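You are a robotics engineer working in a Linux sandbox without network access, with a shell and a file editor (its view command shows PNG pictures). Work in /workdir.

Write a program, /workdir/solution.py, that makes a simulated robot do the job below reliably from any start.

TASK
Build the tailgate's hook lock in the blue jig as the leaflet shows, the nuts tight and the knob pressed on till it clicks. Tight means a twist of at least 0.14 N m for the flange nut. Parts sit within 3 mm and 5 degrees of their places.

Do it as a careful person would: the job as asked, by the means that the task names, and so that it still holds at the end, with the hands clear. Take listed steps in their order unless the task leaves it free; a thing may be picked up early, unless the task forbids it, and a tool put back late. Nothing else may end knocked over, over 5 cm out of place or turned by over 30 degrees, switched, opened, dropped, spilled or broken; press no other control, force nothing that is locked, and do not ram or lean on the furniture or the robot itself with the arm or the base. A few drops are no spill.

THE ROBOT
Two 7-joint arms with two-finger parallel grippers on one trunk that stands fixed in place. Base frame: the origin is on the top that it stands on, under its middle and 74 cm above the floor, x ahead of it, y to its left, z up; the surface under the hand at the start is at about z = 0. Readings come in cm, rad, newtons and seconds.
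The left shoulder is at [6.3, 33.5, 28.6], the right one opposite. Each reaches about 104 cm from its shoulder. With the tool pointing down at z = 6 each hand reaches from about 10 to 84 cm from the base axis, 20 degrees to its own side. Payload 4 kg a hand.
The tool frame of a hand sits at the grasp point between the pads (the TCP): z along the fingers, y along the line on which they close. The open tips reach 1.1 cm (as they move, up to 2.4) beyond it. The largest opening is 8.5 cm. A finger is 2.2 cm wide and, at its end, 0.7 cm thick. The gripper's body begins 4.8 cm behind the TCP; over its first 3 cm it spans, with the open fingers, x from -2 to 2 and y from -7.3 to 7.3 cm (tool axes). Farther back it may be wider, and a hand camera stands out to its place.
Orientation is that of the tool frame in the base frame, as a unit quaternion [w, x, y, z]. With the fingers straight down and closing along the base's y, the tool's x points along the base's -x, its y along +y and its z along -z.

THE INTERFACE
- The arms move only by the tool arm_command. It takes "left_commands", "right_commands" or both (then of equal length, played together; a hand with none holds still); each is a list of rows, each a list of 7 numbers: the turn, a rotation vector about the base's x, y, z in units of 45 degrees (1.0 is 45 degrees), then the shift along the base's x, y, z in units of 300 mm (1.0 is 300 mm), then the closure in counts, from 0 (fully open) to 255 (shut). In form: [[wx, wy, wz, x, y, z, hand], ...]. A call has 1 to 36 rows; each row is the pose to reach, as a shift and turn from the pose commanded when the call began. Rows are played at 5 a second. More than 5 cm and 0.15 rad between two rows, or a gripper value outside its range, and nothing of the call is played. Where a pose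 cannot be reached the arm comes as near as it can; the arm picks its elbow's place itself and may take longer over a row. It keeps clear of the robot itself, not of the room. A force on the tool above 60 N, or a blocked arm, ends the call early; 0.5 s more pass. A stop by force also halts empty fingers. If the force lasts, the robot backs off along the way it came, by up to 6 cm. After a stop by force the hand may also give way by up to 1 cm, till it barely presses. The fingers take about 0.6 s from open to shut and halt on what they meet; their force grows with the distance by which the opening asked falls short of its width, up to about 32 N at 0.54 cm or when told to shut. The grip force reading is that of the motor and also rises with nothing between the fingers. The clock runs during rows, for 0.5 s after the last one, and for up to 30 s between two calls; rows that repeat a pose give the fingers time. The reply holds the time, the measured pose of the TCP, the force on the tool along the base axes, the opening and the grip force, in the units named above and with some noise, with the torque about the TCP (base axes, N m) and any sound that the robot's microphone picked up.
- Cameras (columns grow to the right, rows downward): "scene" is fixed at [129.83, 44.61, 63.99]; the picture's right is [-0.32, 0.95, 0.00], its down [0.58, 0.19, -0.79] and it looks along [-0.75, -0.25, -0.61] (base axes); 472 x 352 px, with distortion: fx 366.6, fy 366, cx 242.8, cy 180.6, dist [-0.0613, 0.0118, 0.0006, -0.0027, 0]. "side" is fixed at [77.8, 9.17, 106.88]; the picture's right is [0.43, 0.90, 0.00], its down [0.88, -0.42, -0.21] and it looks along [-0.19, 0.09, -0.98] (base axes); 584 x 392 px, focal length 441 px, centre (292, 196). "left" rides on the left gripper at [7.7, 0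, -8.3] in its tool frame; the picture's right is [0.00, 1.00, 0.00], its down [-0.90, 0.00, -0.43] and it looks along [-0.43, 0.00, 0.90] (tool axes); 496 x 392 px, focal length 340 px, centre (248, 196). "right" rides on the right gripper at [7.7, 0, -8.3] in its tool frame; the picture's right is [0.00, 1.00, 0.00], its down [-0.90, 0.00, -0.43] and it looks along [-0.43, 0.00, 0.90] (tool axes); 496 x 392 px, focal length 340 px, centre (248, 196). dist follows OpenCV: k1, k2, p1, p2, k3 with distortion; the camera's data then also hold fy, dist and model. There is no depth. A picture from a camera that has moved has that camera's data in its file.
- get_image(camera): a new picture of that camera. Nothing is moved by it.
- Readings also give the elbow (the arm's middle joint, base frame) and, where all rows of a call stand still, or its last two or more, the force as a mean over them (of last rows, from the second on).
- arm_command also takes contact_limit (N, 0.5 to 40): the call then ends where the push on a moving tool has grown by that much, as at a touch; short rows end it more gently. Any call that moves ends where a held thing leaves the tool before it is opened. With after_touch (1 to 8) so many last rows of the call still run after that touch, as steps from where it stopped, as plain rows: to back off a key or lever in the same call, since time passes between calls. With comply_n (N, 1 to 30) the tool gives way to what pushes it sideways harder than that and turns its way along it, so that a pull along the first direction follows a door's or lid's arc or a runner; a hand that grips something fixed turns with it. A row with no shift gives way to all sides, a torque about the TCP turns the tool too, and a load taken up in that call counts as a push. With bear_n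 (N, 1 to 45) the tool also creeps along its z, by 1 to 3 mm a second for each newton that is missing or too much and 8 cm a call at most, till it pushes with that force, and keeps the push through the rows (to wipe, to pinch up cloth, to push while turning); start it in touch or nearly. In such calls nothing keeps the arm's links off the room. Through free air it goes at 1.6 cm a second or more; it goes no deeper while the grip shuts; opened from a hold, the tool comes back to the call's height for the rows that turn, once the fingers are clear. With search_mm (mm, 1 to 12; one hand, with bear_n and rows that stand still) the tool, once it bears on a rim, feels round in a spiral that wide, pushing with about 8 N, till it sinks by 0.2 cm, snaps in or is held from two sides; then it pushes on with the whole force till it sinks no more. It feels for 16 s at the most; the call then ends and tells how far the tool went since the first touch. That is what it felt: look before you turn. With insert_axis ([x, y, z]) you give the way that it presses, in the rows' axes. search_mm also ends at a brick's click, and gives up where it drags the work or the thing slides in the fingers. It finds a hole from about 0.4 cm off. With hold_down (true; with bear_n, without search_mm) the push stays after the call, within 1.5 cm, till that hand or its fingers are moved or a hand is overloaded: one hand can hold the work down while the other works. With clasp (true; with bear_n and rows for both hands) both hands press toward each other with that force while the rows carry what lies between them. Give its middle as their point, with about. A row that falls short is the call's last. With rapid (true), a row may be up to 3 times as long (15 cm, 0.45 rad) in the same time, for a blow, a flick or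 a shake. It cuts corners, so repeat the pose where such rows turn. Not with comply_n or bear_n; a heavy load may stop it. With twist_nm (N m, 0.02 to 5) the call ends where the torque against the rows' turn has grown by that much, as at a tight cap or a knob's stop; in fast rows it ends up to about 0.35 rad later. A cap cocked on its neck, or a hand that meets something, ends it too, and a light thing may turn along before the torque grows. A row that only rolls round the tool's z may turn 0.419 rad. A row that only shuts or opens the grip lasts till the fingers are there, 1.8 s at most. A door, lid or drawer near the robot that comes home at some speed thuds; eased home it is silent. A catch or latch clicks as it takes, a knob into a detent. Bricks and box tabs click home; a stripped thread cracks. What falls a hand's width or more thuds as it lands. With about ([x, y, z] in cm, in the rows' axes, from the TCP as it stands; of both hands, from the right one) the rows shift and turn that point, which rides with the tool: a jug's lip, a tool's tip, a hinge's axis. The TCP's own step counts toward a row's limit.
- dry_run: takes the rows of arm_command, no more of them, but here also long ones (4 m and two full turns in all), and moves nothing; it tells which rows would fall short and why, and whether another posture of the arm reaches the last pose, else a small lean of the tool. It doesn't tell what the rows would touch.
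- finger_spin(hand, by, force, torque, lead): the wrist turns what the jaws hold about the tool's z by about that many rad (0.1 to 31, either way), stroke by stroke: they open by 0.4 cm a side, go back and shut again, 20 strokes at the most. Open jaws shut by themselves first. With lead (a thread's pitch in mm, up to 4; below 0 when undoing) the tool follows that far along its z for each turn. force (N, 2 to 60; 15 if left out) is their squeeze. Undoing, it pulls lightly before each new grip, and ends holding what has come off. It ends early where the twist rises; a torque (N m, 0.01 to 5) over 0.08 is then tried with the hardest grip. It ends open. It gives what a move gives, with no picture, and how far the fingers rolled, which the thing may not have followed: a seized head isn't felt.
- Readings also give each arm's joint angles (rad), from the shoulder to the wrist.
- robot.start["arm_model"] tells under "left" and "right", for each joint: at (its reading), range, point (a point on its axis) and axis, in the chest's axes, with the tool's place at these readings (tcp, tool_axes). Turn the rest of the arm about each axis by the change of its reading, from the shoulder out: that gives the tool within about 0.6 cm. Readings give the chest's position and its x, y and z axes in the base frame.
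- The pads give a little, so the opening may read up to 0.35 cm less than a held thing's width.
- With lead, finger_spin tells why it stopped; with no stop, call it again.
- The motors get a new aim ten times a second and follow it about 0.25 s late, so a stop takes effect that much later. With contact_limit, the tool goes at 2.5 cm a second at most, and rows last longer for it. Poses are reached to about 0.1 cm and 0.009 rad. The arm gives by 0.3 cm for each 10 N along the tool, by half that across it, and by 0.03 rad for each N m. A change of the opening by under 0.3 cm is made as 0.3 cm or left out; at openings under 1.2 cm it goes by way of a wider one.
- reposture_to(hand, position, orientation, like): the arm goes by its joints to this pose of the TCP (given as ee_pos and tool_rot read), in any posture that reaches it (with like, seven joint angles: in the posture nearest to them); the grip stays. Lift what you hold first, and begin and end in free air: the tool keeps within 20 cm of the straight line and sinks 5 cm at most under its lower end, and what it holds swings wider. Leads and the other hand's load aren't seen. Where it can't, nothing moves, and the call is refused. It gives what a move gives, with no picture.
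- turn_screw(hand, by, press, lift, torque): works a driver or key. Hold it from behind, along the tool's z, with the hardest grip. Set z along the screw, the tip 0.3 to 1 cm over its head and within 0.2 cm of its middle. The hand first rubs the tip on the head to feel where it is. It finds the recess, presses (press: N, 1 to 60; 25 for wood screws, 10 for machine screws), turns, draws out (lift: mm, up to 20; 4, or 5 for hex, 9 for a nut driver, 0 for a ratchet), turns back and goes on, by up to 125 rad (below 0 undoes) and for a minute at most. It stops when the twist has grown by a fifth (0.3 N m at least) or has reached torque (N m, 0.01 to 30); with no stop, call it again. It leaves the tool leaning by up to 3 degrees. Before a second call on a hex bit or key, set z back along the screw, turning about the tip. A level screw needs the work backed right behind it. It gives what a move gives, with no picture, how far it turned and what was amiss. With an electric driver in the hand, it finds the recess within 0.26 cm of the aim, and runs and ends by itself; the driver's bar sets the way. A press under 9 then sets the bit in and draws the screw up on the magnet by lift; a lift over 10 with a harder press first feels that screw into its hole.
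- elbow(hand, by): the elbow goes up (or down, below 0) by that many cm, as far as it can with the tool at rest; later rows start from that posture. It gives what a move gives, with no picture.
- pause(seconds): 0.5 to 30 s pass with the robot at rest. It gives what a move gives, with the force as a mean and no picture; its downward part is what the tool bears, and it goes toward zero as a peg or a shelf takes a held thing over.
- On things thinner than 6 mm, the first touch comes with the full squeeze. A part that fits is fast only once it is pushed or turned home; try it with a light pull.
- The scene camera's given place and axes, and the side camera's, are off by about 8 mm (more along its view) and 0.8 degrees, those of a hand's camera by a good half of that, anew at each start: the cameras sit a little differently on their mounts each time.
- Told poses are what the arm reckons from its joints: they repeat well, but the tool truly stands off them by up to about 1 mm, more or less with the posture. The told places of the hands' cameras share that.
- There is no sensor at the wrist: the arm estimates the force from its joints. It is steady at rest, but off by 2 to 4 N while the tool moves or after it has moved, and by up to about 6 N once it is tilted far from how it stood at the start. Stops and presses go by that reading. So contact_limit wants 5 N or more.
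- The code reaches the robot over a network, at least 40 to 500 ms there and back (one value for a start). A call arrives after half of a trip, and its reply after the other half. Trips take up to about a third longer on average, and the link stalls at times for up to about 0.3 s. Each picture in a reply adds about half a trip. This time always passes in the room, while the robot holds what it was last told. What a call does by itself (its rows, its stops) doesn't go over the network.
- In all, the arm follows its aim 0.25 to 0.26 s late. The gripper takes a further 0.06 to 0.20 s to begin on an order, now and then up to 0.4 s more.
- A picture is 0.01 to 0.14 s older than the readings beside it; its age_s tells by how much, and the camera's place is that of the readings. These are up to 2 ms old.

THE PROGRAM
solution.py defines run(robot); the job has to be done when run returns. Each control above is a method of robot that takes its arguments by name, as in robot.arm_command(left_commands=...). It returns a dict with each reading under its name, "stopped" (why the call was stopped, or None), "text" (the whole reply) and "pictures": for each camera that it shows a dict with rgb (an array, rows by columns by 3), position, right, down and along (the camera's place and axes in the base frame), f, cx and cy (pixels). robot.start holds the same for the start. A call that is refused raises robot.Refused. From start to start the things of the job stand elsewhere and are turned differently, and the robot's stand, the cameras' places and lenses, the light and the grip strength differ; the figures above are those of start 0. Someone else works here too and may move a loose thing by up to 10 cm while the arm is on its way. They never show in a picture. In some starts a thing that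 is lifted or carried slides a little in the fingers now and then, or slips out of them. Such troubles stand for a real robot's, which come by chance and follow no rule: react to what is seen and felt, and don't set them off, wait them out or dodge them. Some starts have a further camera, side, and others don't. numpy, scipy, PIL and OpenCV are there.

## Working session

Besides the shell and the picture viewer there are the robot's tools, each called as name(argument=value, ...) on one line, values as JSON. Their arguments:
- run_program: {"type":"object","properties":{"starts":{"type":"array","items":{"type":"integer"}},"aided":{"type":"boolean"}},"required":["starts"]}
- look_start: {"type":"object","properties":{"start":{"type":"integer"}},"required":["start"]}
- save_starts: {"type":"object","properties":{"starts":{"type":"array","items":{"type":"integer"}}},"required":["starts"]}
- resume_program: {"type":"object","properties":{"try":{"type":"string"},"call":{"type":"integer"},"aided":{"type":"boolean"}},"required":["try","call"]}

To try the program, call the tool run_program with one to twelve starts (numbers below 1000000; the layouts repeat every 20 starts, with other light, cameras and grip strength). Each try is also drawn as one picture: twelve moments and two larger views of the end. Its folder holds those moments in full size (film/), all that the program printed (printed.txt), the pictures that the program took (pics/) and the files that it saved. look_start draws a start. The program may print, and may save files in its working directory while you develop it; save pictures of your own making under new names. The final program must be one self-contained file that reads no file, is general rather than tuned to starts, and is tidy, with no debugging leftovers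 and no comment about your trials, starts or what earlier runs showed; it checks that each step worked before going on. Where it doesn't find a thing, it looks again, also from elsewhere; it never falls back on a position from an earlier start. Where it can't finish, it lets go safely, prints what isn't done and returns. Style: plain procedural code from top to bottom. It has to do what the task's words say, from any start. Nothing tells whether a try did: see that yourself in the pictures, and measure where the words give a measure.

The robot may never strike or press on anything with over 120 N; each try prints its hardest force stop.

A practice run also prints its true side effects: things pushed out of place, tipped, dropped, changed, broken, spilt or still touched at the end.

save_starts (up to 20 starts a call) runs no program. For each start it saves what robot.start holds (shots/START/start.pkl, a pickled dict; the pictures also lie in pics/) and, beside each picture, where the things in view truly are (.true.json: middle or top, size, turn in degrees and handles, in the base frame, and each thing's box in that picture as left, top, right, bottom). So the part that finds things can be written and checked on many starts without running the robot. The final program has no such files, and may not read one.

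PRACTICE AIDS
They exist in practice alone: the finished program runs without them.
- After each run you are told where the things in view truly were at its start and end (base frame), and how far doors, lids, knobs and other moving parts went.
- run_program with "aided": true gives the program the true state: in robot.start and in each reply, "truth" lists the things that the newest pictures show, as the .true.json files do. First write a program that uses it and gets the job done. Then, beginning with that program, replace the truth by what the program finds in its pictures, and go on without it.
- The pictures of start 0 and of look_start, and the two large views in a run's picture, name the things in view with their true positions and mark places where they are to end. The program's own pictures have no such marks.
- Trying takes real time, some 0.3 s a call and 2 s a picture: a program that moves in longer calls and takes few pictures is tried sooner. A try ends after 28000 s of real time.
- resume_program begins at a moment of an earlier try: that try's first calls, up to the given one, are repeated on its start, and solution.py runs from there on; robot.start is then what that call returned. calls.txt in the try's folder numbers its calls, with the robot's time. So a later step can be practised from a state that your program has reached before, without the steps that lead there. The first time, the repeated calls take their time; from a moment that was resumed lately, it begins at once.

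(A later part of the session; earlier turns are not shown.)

```bash
cd /workdir && ls && wc -l src/* dev.py x_*.py && cat src/a_base.py src/b_parts.py
```

```text
D.pkl
build.py
cal.pkl
cal0.py
cal2.pkl
core.py
dev.py
e.py
geo.py
jig.pkl
lib0.py
lv.py
mont.py
o1.txt
o2.txt
pics
runs
shapes_dev.py
shots
solution.py
src
start0
sv.py
t.py
t2.py
tints.pkl
v
vis0.py
x_exp.py
x_run.py
x_survey.py
  153 src/a_base.py
   69 src/b_parts.py
  126 src/c_see.py
  217 src/d_arm.py
  248 src/e_look.py
  184 src/f_find.py
  145 src/g_grasp.py
  132 src/h_handle.py
  109 src/i_build.py
   26 src/r_run.py
   46 dev.py
   10 x_exp.py
   11 x_run.py
    4 x_survey.py
 1480 total
"""Builds the tailgate's hook lock in the blue jig, step by step as the leaflet shows.

The arm on the jig's side does the work, guided by its hand camera. Lengths are in cm, angles in
rad, and a pose is a 4 x 4 matrix.
"""
from types import SimpleNamespace

import cv2
import numpy as np
from scipy import fft, ndimage
from scipy.spatial import ConvexHull
from scipy.spatial.transform import Rotation

S = SimpleNamespace()  # what the program knows of the robot and the table
UP = np.array([0.0, 0.0, 1.0])
inv = np.linalg.inv
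norm = np.linalg.norm


# ---------------------------------------------------------------- Geometry

def rot(vector):
    return Rotation.from_rotvec(vector).as_matrix()


def turn_of(matrix):
    return Rotation.from_matrix(matrix).as_rotvec()


def about(axis, angle):
    """Rotation about x, y or z (0, 1 or 2); an array of angles gives an array of rotations."""
    cross, angle = np.cross(np.eye(3), np.eye(3)[axis]), np.asarray(angle, float)[..., None, None]
    return np.eye(3) + np.sin(angle) * cross + (1 - np.cos(angle)) * (cross @ cross)


def frame(place=(0, 0, 0), turn=np.eye(3)):
    pose = np.zeros(np.broadcast_shapes(np.shape(place)[:-1], np.shape(turn)[:-2]) + (4, 4))
    pose[..., :3, :3], pose[..., :3, 3], pose[..., 3, 3] = turn, place, 1
    return pose


def flat(x, y, z, yaw=0.0):
    return frame((x, y, z), about(2, yaw))


def raised(pose, height):
    return frame((0, 0, height)) @ pose


def apply(pose, points):
    points = np.asarray(points, float)
    if pose.ndim == 2:
        return points @ pose[:3, :3].T + pose[:3, 3]
    return points @ pose[:, :3, :3].transpose(0, 2, 1) + pose[:, None, :3, 3]


def nudged(pose, step):
    """The pose shifted by step[:3] and turned about its own origin by step[3:]."""
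    return frame(pose[:3, 3] + step[:3], rot(step[3:]) @ pose[:3, :3])


def change(old, new):
    """The step that nudges the old pose into the new one."""
    return np.r_[new[:3, 3] - old[:3, 3], turn_of(new[:3, :3] @ old[:3, :3].T)]


def yaw_of(pose):
    return np.arctan2(pose[1, 0], pose[0, 0])


def unit(vectors):
    return vectors / (norm(vectors, axis=-1, keepdims=True) + 1e-12)


def wrap(angle):
    return (angle + np.pi) % (2 * np.pi) - np.pi


# ---------------------------------------------------------------- Shapes made of convex pieces

def ring(x, y, radius, z, count=32):
    angle = np.arange(count) * 2 * np.pi / count
    return np.c_[x + radius * np.cos(angle), y + radius * np.sin(angle), np.full(count, z)]


def lathe(profile, x=0.0, y=0.0, count=32):
    """A turned piece, from (radius, z) pairs."""
    return np.vstack([ring(x, y, radius, z, count) for radius, z in profile])


def slab(discs, low, high):
    """A flat piece stretched round (x, y, radius) discs."""
    return np.vstack([ring(x, y, radius, z) for x, y, radius in discs for z in (low, high)])


def box(x0, x1, y0, y1, z0, z1):
    return np.array([[x, y, z] for x in (x0, x1) for y in (y0, y1) for z in (z0, z1)], float)


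def planes_of(piece):
    return np.unique(ConvexHull(piece).equations.round(5), axis=0)


def depth_in(planes, points):
    """How deep the points lie in a convex piece; below zero outside."""
    return -(points @ planes[:, :3].T + planes[:, 3]).max(1)


def hull_edges(piece, spacing):
    """Rows of (point, direction, one face's normal, the other's) along a piece's edges."""
    hull, rows = ConvexHull(piece), []
    for face, (corners, others) in enumerate(zip(hull.simplices, hull.neighbors)):
        for k, other in enumerate(others):
            first, second = hull.equations[[face, other], :3]
            if other < face or first @ second > 0.9999:
                continue
            a, b = piece[corners[k - 1]], piece[corners[k - 2]]
            count = max(1, round(norm(b - a) / spacing))
            for share in (np.arange(count) + 0.5) / count:
                rows.append([a + share * (b - a), unit(b - a), first, second])
    return np.array(rows)


def hull_skin(piece, spacing):
    """Rows of (point, normal) spread over a piece's faces."""
    hull, random = ConvexHull(piece), np.random.default_rng(0)
    corners = piece[hull.simplices]
    area = norm(np.cross(corners[:, 1] - corners[:, 0], corners[:, 2] - corners[:, 0]), axis=1)
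    face = random.choice(len(area), int(hull.area / spacing ** 2) + 1, p=area / area.sum())
    points = np.einsum("nk,nkd->nd", random.dirichlet([1, 1, 1], len(face)), corners[face])
    return np.stack([points, hull.equations[face, :3]], 1)


def shape(pieces, holes=(), spacing=0.2):
    """Edges and skin of a body made of convex pieces; holes are (x, y, radius, z of the rim)."""
    planes = [planes_of(piece) for piece in pieces]
    edges, skin = [], []
    for k, piece in enumerate(pieces):
        rim, face = hull_edges(piece, spacing), hull_skin(piece, 1.5 * spacing)
        for other in planes[:k] + planes[k + 1:]:
            for side, across in ((2, 3), (3, 2)):
                outside = rim[:, 0] + 0.03 * rim[:, side] - 0.005 * rim[:, across]
                rim = rim[(depth_in(other, outside) < 0) | (abs(rim[:, side, 2]) > 0.95)]
            face = face[depth_in(other, face[:, 0] + 0.03 * face[:, 1]) < 0]
        edges.append(rim)
        skin.append(face)
    skin = np.vstack(skin)
    for x, y, radius, z in holes:
        out = ring(0, 0, 1, 0, max(16, int(2 * np.pi * radius / spacing)))
        edges.append(np.stack([out * radius + (x, y, z), np.cross(UP, out), 0 * out + UP, -out], 1))
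        skin = skin[norm(skin[:, 0, :2] - (x, y), axis=1) > radius]
    return SimpleNamespace(pieces=pieces, planes=planes, edges=np.vstack(edges), skin=skin,
                           corners=np.vstack(pieces))


# ---------------------------------------------------------------- The parts and their places

STUDS = [(-4.2, 0.0), (4.2, 0.0), (0.0, 2.6)]  # for the hook, the lever and the buffer
TAILS = [(-3.4, -3.2), (3.4, -3.2)]
PIN_HOLE = (7.3, 0.0)
NEST = flat(0, 0.15, 1.0)  # the back plate in the jig


def tube(outer, inner, height):
    return shape([lathe([(outer, 0), (outer, height)])], [(0, 0, inner, height)], 0.15)


def jig_shape():
    blocks = [box(x - 1.46, x + 1.46, y - 0.29, y + 0.29, 0.9, 1.5) for x in (-4.55, 5.5) for y in (-5.09, 5.09)]
    stops = [box(-7.73, -7.16, -3.39, -1.15, 0.9, 1.5), box(8.77, 9.34, -4.09, -2.15, 0.9, 1.5)]
    striker = [lathe([(2.7, 0.9), (2.7, 1.68)], -10.8, 0.15), lathe([(0.8, 1.4), (0.8, 3.1), (0.56, 3.6)], -10.8, 0.15)]
    fork = [box(9.65, 13, -1.62, 1.92, 0.9, 1.68), box(9.73, 10.83, 1.35, 1.85, 1.4, 2.31),
            box(9.73, 10.83, -1.55, -1.05, 1.4, 2.31)]
    bolts = [lathe([(0.83, 0.9), (0.83, 1.23)], x, y) for x in (-13.73, 13.73) for y in (-5.56, 5.56)]
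    return shape([box(-15, 15, -6.8, 6.8, 0, 1)] + blocks + stops + striker + fork + bolts, spacing=0.3)


def hook_shape():
    spine = [(0, 0), (-2.87, 1.25), (-6.7, 1.87), (-7.57, 1.64), (-8.27, 0.94), (-8.5, 0), (-8.27, -0.94)]
    arm = [slab([(*a, 0.98), (*b, 0.98)], 0, 1) for a, b in zip(spine, spine[1:])]
    return shape([slab([(0, 0, 1.71), (0.8, -3.2, 1.11)], 0, 1)] + arm, [(0, 0, 0.84, 1), (0.8, -3.2, 0.43, 1)])


def lever_shape():
    pieces = [slab([(0, 0, 1.71), (-0.8, -3.2, 1.11)], 0, 1), slab([(0, 0, 1), (8, 0, 1)], 0, 1),
              lathe([(0.5, 0.9), (0.5, 2.4), (0.38, 2.8)], 8, 0)]
    return shape(pieces, [(0, 0, 0.84, 1), (-0.8, -3.2, 0.43, 1), (3.1, 0, 0.45, 1)])


def back_shape():
    studs = [lathe([(0.49, 0.1), (0.49, 5.15), (0.39, 5.48)], x, y) for x, y in STUDS]
    return shape([box(-7.02, 8.62, -4.8, 4.5, 0, 0.25), box(-7.02, 8.62, 4.26, 4.5, 0.1, 2.83)] + studs,
                 [(*PIN_HOLE, 0.45, 0.25)], 0.25)


def cover_shape():
    sheet = slab([(x, y, 0.65) for x in (-5.38, 7.98) for y in (-3.87, 3.27)], 0, 0.25)
    return shape([sheet, box(-2.5, 2.5, -4.78, -4.54, 0, 2.35)],
                 [(x, y, 0.53, 0.25) for x, y in STUDS] + [(*PIN_HOLE, 0.45, 0.25)], 0.25)


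def make_shapes():
    return {
        "jig": jig_shape(),
        "leaflet": shape([np.array([[x, y + d, z] for x in (-21, 21) for y, z in ((0, 0.3), (14.5, 28.3)) for d in (0, 0.2)])], spacing=0.8),
        "pin block": shape([box(-8.1, 8.1, -1.8, 1.8, 0, 4.2)], spacing=0.4),
        "washer stand": shape([box(-5, 5, -2, 2, 0, 0.3)] + [box(x - 0.7, x + 0.7, -2, 2, 0.1, 1.2) for x in (-3, 3)], spacing=0.3),
        "back plate": back_shape(),
        "buffer": tube(1.09, 0.55, 3.3),
        "bush": tube(0.79, 0.53, 3.3),
        "washer": tube(1.48, 0.86, 0.4),
        "lever": lever_shape(),
        "hook": hook_shape(),
        "link bar": shape([slab([(-3.4, 0, 1.01), (3.4, 0, 1.01)], 0, 0.8)], [(x, 0, 0.43, 0.8) for x in (-3.4, 3.4)]),
        "link pin": shape([lathe([(0.79, 1.7), (0.79, 2.55), (0.7, 2.7)]), lathe([(0.28, 0), (0.39, 0.3), (0.39, 1.75)])], spacing=0.15),
        "collar": tube(1.25, 0.85, 1.8),
        "cover plate": cover_shape(),
        "nut": shape([lathe([(1.08, 0), (1.08, 0.2)]), lathe([(0.98, 0.1), (0.98, 1.4)], count=6)], [(0, 0, 0.5, 1.4)], 0.15),
        "safety pin": shape([lathe([(0.24, 0), (0.38, 0.45), (0.38, 3.85)]), lathe([(0.7, 3.8), (0.7, 4.85)]),
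                             lathe([(1.1, 4.8), (1.1, 5.6), (0.88, 5.8)])], spacing=0.15),
        "knob": shape([lathe([(0.87, 0), (0.87, 0.9)]), lathe([(0.87, 0.86), (1.39, 1.88), (1.5, 2.6), (1.2, 3.3)])], spacing=0.15),
    }
```

```bash
cd /workdir && cat src/c_see.py src/d_arm.py
```

```text
# ---------------------------------------------------------------- Matching shapes to pictures

def project(view, points):
    local = apply(inv(view.camera), points)
    return local[..., :2] / np.maximum(local[..., 2:], 0.1) * view.focal + view.centre


def in_picture(view, pixels, border=3):
    return ((pixels > border) & (pixels < np.array(view.image.shape[1::-1]) - 1 - border)).all(-1)


def sample(image, pixels):
    return cv2.remap(image, pixels.astype(np.float32), None, cv2.INTER_CUBIC,
                     borderMode=cv2.BORDER_REPLICATE)


def solids(body, pose):
    """The planes of a placed body's pieces, each set with a ball that holds the piece."""
    return [(planes @ inv(pose), apply(pose, piece.mean(0)), norm(piece - piece.mean(0), axis=1).max())
            for planes, piece in zip(body.planes, body.pieces)]


def hidden(points, eye, blockers):
    """Which points a blocker hides from the eye."""
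    covered, ray = np.zeros(len(points), bool), unit(points - eye)
    for planes, middle, radius in blockers:
        along = ray @ (middle - eye)
        near = np.flatnonzero(~covered & ((middle - eye) @ (middle - eye) - along ** 2 < radius ** 2))
        if len(near):
            here = points[near] @ planes[:, :3].T + planes[:, 3] + 0.015
            there = planes[:, :3] @ eye + planes[:, 3] + 0.015
            cut = here / np.where(here == there, 1e-9, here - there)
            covered[near] = (~((here > 0) & (there > 0)).any(1)
                             & (np.where(here > 0, cut, 0).max(1) < np.where(there > 0, cut, 1).min(1)))
    return covered


def visible(body, pose, view, rows, blockers):
    """Of rows that begin with a point and a direction on a body, those in view, in the base frame."""
    points, directions = apply(pose, rows[:, 0]), rows[:, 1] @ pose[:3, :3].T
    seen = in_picture(view, project(view, points))
    seen[seen] = ~hidden(points[seen], view.camera[:3, 3], [*view.blockers, *solids(body, pose), *blockers])
    return points[seen], directions[seen]


def contour(body, eye):
    """The edges that show from an eye in the body's frame: its silhouette and its sharp creases."""
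    points, _, first, second = body.edges.transpose(1, 0, 2)
    front, back = (((eye - points) * normal).sum(1) > 0 for normal in (first, second))
    return body.edges[(front != back) | (front & ((first * second).sum(1) < 0.8))]


def outline(body, pose, view, blockers=()):
    return visible(body, pose, view, contour(body, apply(inv(pose), view.camera[:3, 3])), blockers)


def contrast(step, level):
    """The strength of a colour step; a change of hue counts for more than one of shade."""
    shade = step.mean(-1, keepdims=True)
    return np.sqrt(shade[..., 0] ** 2 + 4 * ((step - shade) ** 2).mean(-1)) / (level + 20)


def seek_edges(view, points, directions, reach):
    """Seeks an edge within reach pixels across each point.

    Gives how far off it is, how a shift of the point changes that, and how clear the edge is.
    """
    if not len(points):
        return np.zeros(0), np.zeros((0, 3)), np.zeros(0)
    pixels = project(view, points)
    along = unit(project(view, points + 0.01 * directions) - pixels)
    across = np.c_[-along[:, 1], along[:, 0]]
    steps = np.arange(-reach - 1.5, reach + 1.6, 0.5)
    lines = pixels[:, None] + steps[:, None] * across[:, None]
    profile = sum(sample(view.image, lines + k * along[:, None]) for k in (-1, 0, 1)) / 3
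    strength = contrast(profile[:, 2:] - profile[:, :-2], profile.mean((1, 2))[:, None])
    peaks = (strength[:, 1:-1] >= strength[:, :-2]) & (strength[:, 1:-1] > strength[:, 2:])
    best = np.argmax(peaks * np.minimum(strength[:, 1:-1], 0.15) * np.exp(-(steps[2:-2] / reach) ** 2), 1)
    row = np.arange(len(points))
    before, peak, after = strength[row, best], strength[row, best + 1], strength[row, best + 2]
    offset = steps[2:-2][best] + 0.25 * (before - after) / np.minimum(before - 2 * peak + after, -1e-9)
    found = peaks[row, best] & (peak > 0.025)
    local = apply(inv(view.camera), points)
    slope = np.c_[across, -(across * local[:, :2]).sum(1) / local[:, 2]] * view.focal / local[:, 2:]
    return found * offset, slope @ view.camera[:3, :3].T, found * np.minimum(peak / 0.08, 1)


def solve(slopes, offsets, weights, reach, slack, drift):
    """The step that best explains the offsets, leaves outliers out and keeps the drift in its slack."""
    step, stiffness = np.zeros(len(slack)), 1 / np.square(slack)
    for scale in np.geomspace(reach, max(0.45, reach / 6), 8):
        pull = slopes.T * weights / (1 + ((offsets - slopes @ step) / scale) ** 2)
        step = np.linalg.solve(pull @ slopes + np.diag(stiffness), pull @ offsets - stiffness * drift)
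    return step


def fit(parts, views, pivot, slack, blockers=(), reaches=(4, 3, 2, 1.5)):
    """The motion that brings the outlines of parts, as (body, pose), onto the edges in the views.

    The slack tells how freely they may shift along the pivot's axes and turn about them.
    """
    step, motion = np.zeros(6), np.eye(4)
    for reach in reaches:
        found, moved = [], [(body, motion @ pose) for body, pose in parts]
        each_other = [solid for part in moved for solid in solids(*part)] if len(parts) > 1 else []
        for view in views:
            outlines = [outline(*part, view, [*blockers, *each_other]) for part in moved]
            points, directions = (np.vstack(column) for column in zip(*outlines))
            offset, slope, weight = seek_edges(view, points, directions, reach)
            slope = slope @ pivot[:3, :3]
            found.append(np.c_[slope, np.cross(apply(inv(pivot), points) - step[:3], slope), offset, weight])
        found = np.vstack(found)
        step += solve(found[:, :6], found[:, 6], found[:, 7], reach, slack, step)
        motion = pivot @ frame(step[:3], rot(step[3:])) @ inv(pivot)
    return motion


def support(body, pose, views, blockers=()):
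    """The share of a body's outline that lies on edges in the views."""
    hits = [np.zeros(1)]
    for view in views:
        offset, _, weight = seek_edges(view, *outline(body, pose, view, blockers), 2)
        hits.append(np.minimum(1, 1.5 * weight) * (abs(offset) < 1.1))
    return np.concatenate(hits).mean()


# ---------------------------------------------------------------- The arm and the hand

UPPER_ARM, FOREARM, WRIST = 42.08, 31.43, 30.95
LOWEST = np.array([-3.05, -2.2, -3.05, 0.04, -3.05, -2.04, -3.05])
HIGHEST = np.array([3.05, 2.2, 3.05, 2.53, 3.05, 2.04, 3.05])
HALF_TURN = np.diag([-1.0, -1.0, 1.0])
MOUNT = frame((7.7, 0, -8.35), about(2, np.pi / 2) @ about(0, np.radians(-25.5)))  # the hand camera
OPEN = 8.5


def shoulder():
    return np.array([6.0, 33.0 * S.side, 28.57])


def joints_for(poses):
    """Joint angles with the elbow straight up, and how far they stay inside their limits."""
    arm = poses[..., :3, 3] - WRIST * poses[..., :3, 2] - shoulder()
    span, swing = norm(arm, axis=-1), np.arctan2(arm[..., 1], arm[..., 0])
    bend = np.arccos(np.clip((span ** 2 - UPPER_ARM ** 2 - FOREARM ** 2) / (2 * UPPER_ARM * FOREARM), -1, 1))
    pitch = np.arccos(arm[..., 2] / span) - np.arctan2(FOREARM * np.sin(bend), UPPER_ARM + FOREARM * np.cos(bend))
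    rest = about(1, -pitch - bend) @ about(2, -swing) @ poses[..., :3, :3] @ HALF_TURN
    roll = np.arctan(rest[..., 1, 2] / (rest[..., 0, 2] + 1e-12))
    rest = about(2, -roll) @ rest
    nod, spin = np.arctan2(rest[..., 0, 2], rest[..., 2, 2]), np.arctan2(rest[..., 1, 0], rest[..., 1, 1])
    joints = np.stack([-S.side * swing, pitch, 0 * pitch, bend, S.side * roll, nod, S.side * spin], -1)
    margin = np.minimum(joints - LOWEST, HIGHEST - joints) * (1, 1, 1, 3, 1, 1, 1)
    return joints, np.minimum(margin.min(-1), (UPPER_ARM + FOREARM - 0.6 - span) / 6)


def pose_at(joints):
    turn = about(2, -S.side * joints[..., 0]) @ about(1, joints[..., 1])
    place = shoulder() + UPPER_ARM * turn[..., 2]
    turn = turn @ about(2, S.side * joints[..., 2]) @ about(1, joints[..., 3])
    place = place + FOREARM * turn[..., 2]
    turn = turn @ about(2, S.side * joints[..., 4]) @ about(1, joints[..., 5]) @ about(2, S.side * joints[..., 6])
    return frame(place + WRIST * turn[..., 2], turn @ HALF_TURN)


def attitude(yaw, lean):
    """The tool pointing down with its camera towards yaw; a lean lifts the camera's side."""
    return about(2, yaw) @ about(1, -np.asarray(lean)) @ np.diag([1.0, -1.0, -1.0])


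def tip_at(opening):
    """How far the finger tips reach beyond the TCP."""
    return np.sqrt(5.75 ** 2 - (opening / 2 - 0.57) ** 2) - 3.3


def finger_solids(opening):
    """The fingers as they block the hand camera's view, in the tool frame."""
    tip, y = tip_at(opening), opening / 2
    finger = [box(-1.2, 1.2, y - 0.06, y + 0.8, tip - 3.8, tip + 0.1), box(-1.05, 1.05, y + 0.1, y + 1.5, tip - 4, tip - 0.5),
              np.vstack([box(-1.5, 1.5, y, y + 1.7, tip - 5, tip - 3.6), box(-1.7, 1.7, y, y + 3.2, tip - 5.6, tip - 4.3),
                         box(-2, 2, 0.6, 7.3, -9.5, -7.6)])]
    pieces = [piece * (1, side, 1) for piece in finger for side in (1, -1)]
    return SimpleNamespace(pieces=pieces, planes=[planes_of(piece) for piece in pieces])


def hand_balls(opening):
    """The hand as rows of (x, y, z, radius) in the tool frame."""
    tip, y = tip_at(opening), opening / 2
    balls = [(x, y + out, tip - back, 0) for x in np.linspace(-1.1, 1.1, 5) for out in (0, 0.7) for back in (0, 0.7, 1.5, 2.5, 3.5)]
    balls += [(x, y + 1.35, tip - back, 0) for x in (-0.9, 0, 0.9) for back in (0.65, 1.5, 2.5, 3.5)]
    knuckle = np.array([y + 2.3, tip - 5.2])
    links = [*np.linspace((y + 0.9, tip - 4.5), knuckle, 3), *np.linspace(knuckle, (y / 3 + 5.2, -8.4), 4)[1:]]
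    balls += [(x, *link, 0.95) for x in (-0.8, 0.8) for link in links]
    balls += [(x, across, -6.2, 1.4) for x in (-0.8, 0.8) for across in (0.7, 2.1)]
    balls += [(5.5, 3.2, -16.3, 2.8)]
    balls = np.array(balls)
    body = [(0, 0, -z, 4.6) for z in (11, 14, 18, 22, 26)] + [(0, 0, -WRIST, 5.5)]
    return np.vstack([balls, balls * (1, -1, 1, 1), body, [(8.3, 0, -10.4, 2.4), (5, 0, -11.5, 1.5), (-4.5, 0, -10.7, 2.9), (5.5, 0, -16.3, 2.8)]])


def own_solids():
    """The robot's mast and pedestals, and the room that the resting arm takes."""
    pieces = [lathe([(5.5, 0), (5.5, 8)]), box(-10, 8.6, -3.6, 3.6, 7.5, 13), lathe([(3, 0), (3, 90)], count=12),
              lathe([(5, 0), (5, 36)], 6, 33 * S.side, 16), box(-20, 70, -60, -21, 0, 90) * (1, S.side, 1)]
    return solids(SimpleNamespace(pieces=pieces, planes=[planes_of(piece) for piece in pieces]), np.eye(4))


def obstacles(*but):
    """Solids of all that stands about, but for the given things."""
    return S.own + [solid for thing in S.things if not any(thing is other for other in (S.held, *but))
                    for solid in solids(S.shapes[thing.kind], thing.pose)]


def clearance(poses, balls, around, most=2.0):
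    """For each pose, the least gap between the balls and the solids around; the table is left out."""
    points = apply(poses, balls[:, :3])
    gaps, radii = np.full(points.shape[:2], most), np.broadcast_to(balls[:, 3], points.shape[:2])
    low, high = points.min(0) - balls[:, 3:], points.max(0) + balls[:, 3:]
    for planes, middle, radius in around:
        which = np.flatnonzero(norm(np.clip(middle, low, high) - middle, axis=1) < radius + most)
        if len(which):
            pose, ball = np.nonzero(norm(points[:, which] - middle, axis=2) < radius + most + balls[which, 3])
            near = (pose, which[ball])
            gaps[near] = np.minimum(gaps[near], -depth_in(planes, points[near]) - radii[near])
    return gaps.min(1)


def lowest(poses, balls):
    return (poses[:, 2, :3] @ balls[:, :3].T + poses[:, 2, 3:] - balls[:, 3]).min(1)


def moving_balls():
    """The hand as it is now, with what it holds."""
    balls = hand_balls(opening())
    if S.held is None:
        return balls
    points = apply(S.grip, S.shapes[S.held.kind].edges[::4, 0])
    return np.vstack([balls, np.c_[points, np.zeros(len(points))]])


def free_room(poses):
    """The gap from the hand and its load to anything, the table included."""
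    balls = moving_balls()
    return np.minimum(clearance(poses, balls, obstacles()), lowest(poses, balls) - S.table)


# ---------------------------------------------------------------- Moving

def reading(name, hand=None):
    return np.array(S.reply[f"{hand or S.hand}_{name}"], float)


def tool(hand=None):
    return frame(reading("ee_pos", hand), Rotation.from_quat(np.roll(reading("tool_rot", hand), -1)).as_matrix())


def opening():
    return float(np.clip(reading("opening"), 0, OPEN))


def counts(width):
    return int(np.clip(round((8.55 - width) / 0.0337), 0, 255))


def play(steps, hand=None, **options):
    """Plays rows, each a shift and a turn from the present pose; tells whether they ran to their end."""
    rows = [[*map(float, step[3:] / (np.pi / 4)), *map(float, step[:3] / 30), S.closure] for step in steps]
    S.reply = S.robot.arm_command(**{f"{hand or S.hand}_commands": rows}, **options)
    return not S.reply["stopped"]


def glide(goal, stride=3.0, hand=None, **options):
    """Moves the tool in a straight line, by at most stride a row; tells whether it got there."""
    while True:
        step = change(tool(hand), goal)
        rows = int(max(norm(step[:3]) / stride, norm(step[3:]) / 0.12)) + 1
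        if not play([step * k / rows for k in range(1, min(rows, 36) + 1)], hand, **options):
            return False
        if rows <= 36:
            return True


def home_in(goal):
    """Glides to a pose in free air and takes out what is left of the error."""
    for _ in range(3):
        error = change(tool(), goal)
        if norm(error[:3]) < 0.025 and norm(error[3:]) < 0.002:
            break
        if not glide(goal, 2.0):
            return False
    return norm(change(tool(), goal)[:3]) < 0.2


def set_fingers(width):
    if counts(width) != S.closure:
        S.closure = counts(width)
        play(np.zeros((2, 6)))


def swing(joints):
    """Goes by the joints to a posture, in halves where the whole way is refused."""
    now, goal = reading("joint angles"), pose_at(joints)
    try:
        S.reply = S.robot.reposture_to(
            hand=S.hand, position=goal[:3, 3].tolist(), like=np.clip(joints, LOWEST, HIGHEST).tolist(),
            orientation=np.roll(Rotation.from_matrix(goal[:3, :3]).as_quat(), 1).tolist())
    except S.robot.Refused:
        return abs(joints - now).max() > 0.3 and swing((now + joints) / 2) and swing(joints)
    return not S.reply["stopped"]


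def route(start, now, goal):
    """The lowest clear way to a pose: up, across by the joints, and down. Gives its corners, or None."""
    needed = min(1.2, *(free_room(np.array([start, goal])) - 0.1))
    for height in min(start[2, 3], goal[2, 3]) + np.array([0, 3, 6, 10, 15, 21, 28]):
        ends = np.array([raised(pose, max(0, height - pose[2, 3])) for pose in (start, goal)])
        (first, last), margin = joints_for(ends)
        if margin[1] < 0 or (margin[0] < -0.05 and height > start[2, 3]):
            continue
        first = now + wrap(first - joints_for(start)[0])
        across = free_room(pose_at(np.linspace(first, last, 25)))
        upright = np.vstack([np.linspace(pose, end, 8) for pose, end in zip((start, goal), ends)])
        if across[3:-3].min() > 1 and across.min() > needed - 0.3 and free_room(upright).min() > min(needed, 0.2) - 0.2:
            return ends
    return None


def travel(goal, detour=True):
    """Takes the tool to a pose without touching anything; tells whether it got there."""
    start, now = tool(), reading("joint angles")
    step = change(start, goal)
    if norm(step[:3]) < 14 and norm(step[3:]) < 1.3 and abs(joints_for(goal)[0] - now).max() < 1.4 and abs(now[2]) < 0.3:
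        line = np.array([nudged(start, share * step) for share in np.linspace(0, 1, 12)])
        room = free_room(line)
        if room.min() > min(1.0, room[0] - 0.1, room[-1] - 0.1) and joints_for(line)[1].min() > 0.05:
            return glide(goal)
    ends = route(start, now, goal)
    if ends is None:
        return detour and travel(S.home, False) and travel(goal, False)
    if ends[0][2, 3] > start[2, 3] + 0.1 and not glide(ends[0]):
        return False
    return swing(joints_for(ends[1])[0]) and (ends[1][2, 3] < goal[2, 3] + 0.1 or glide(goal))
```

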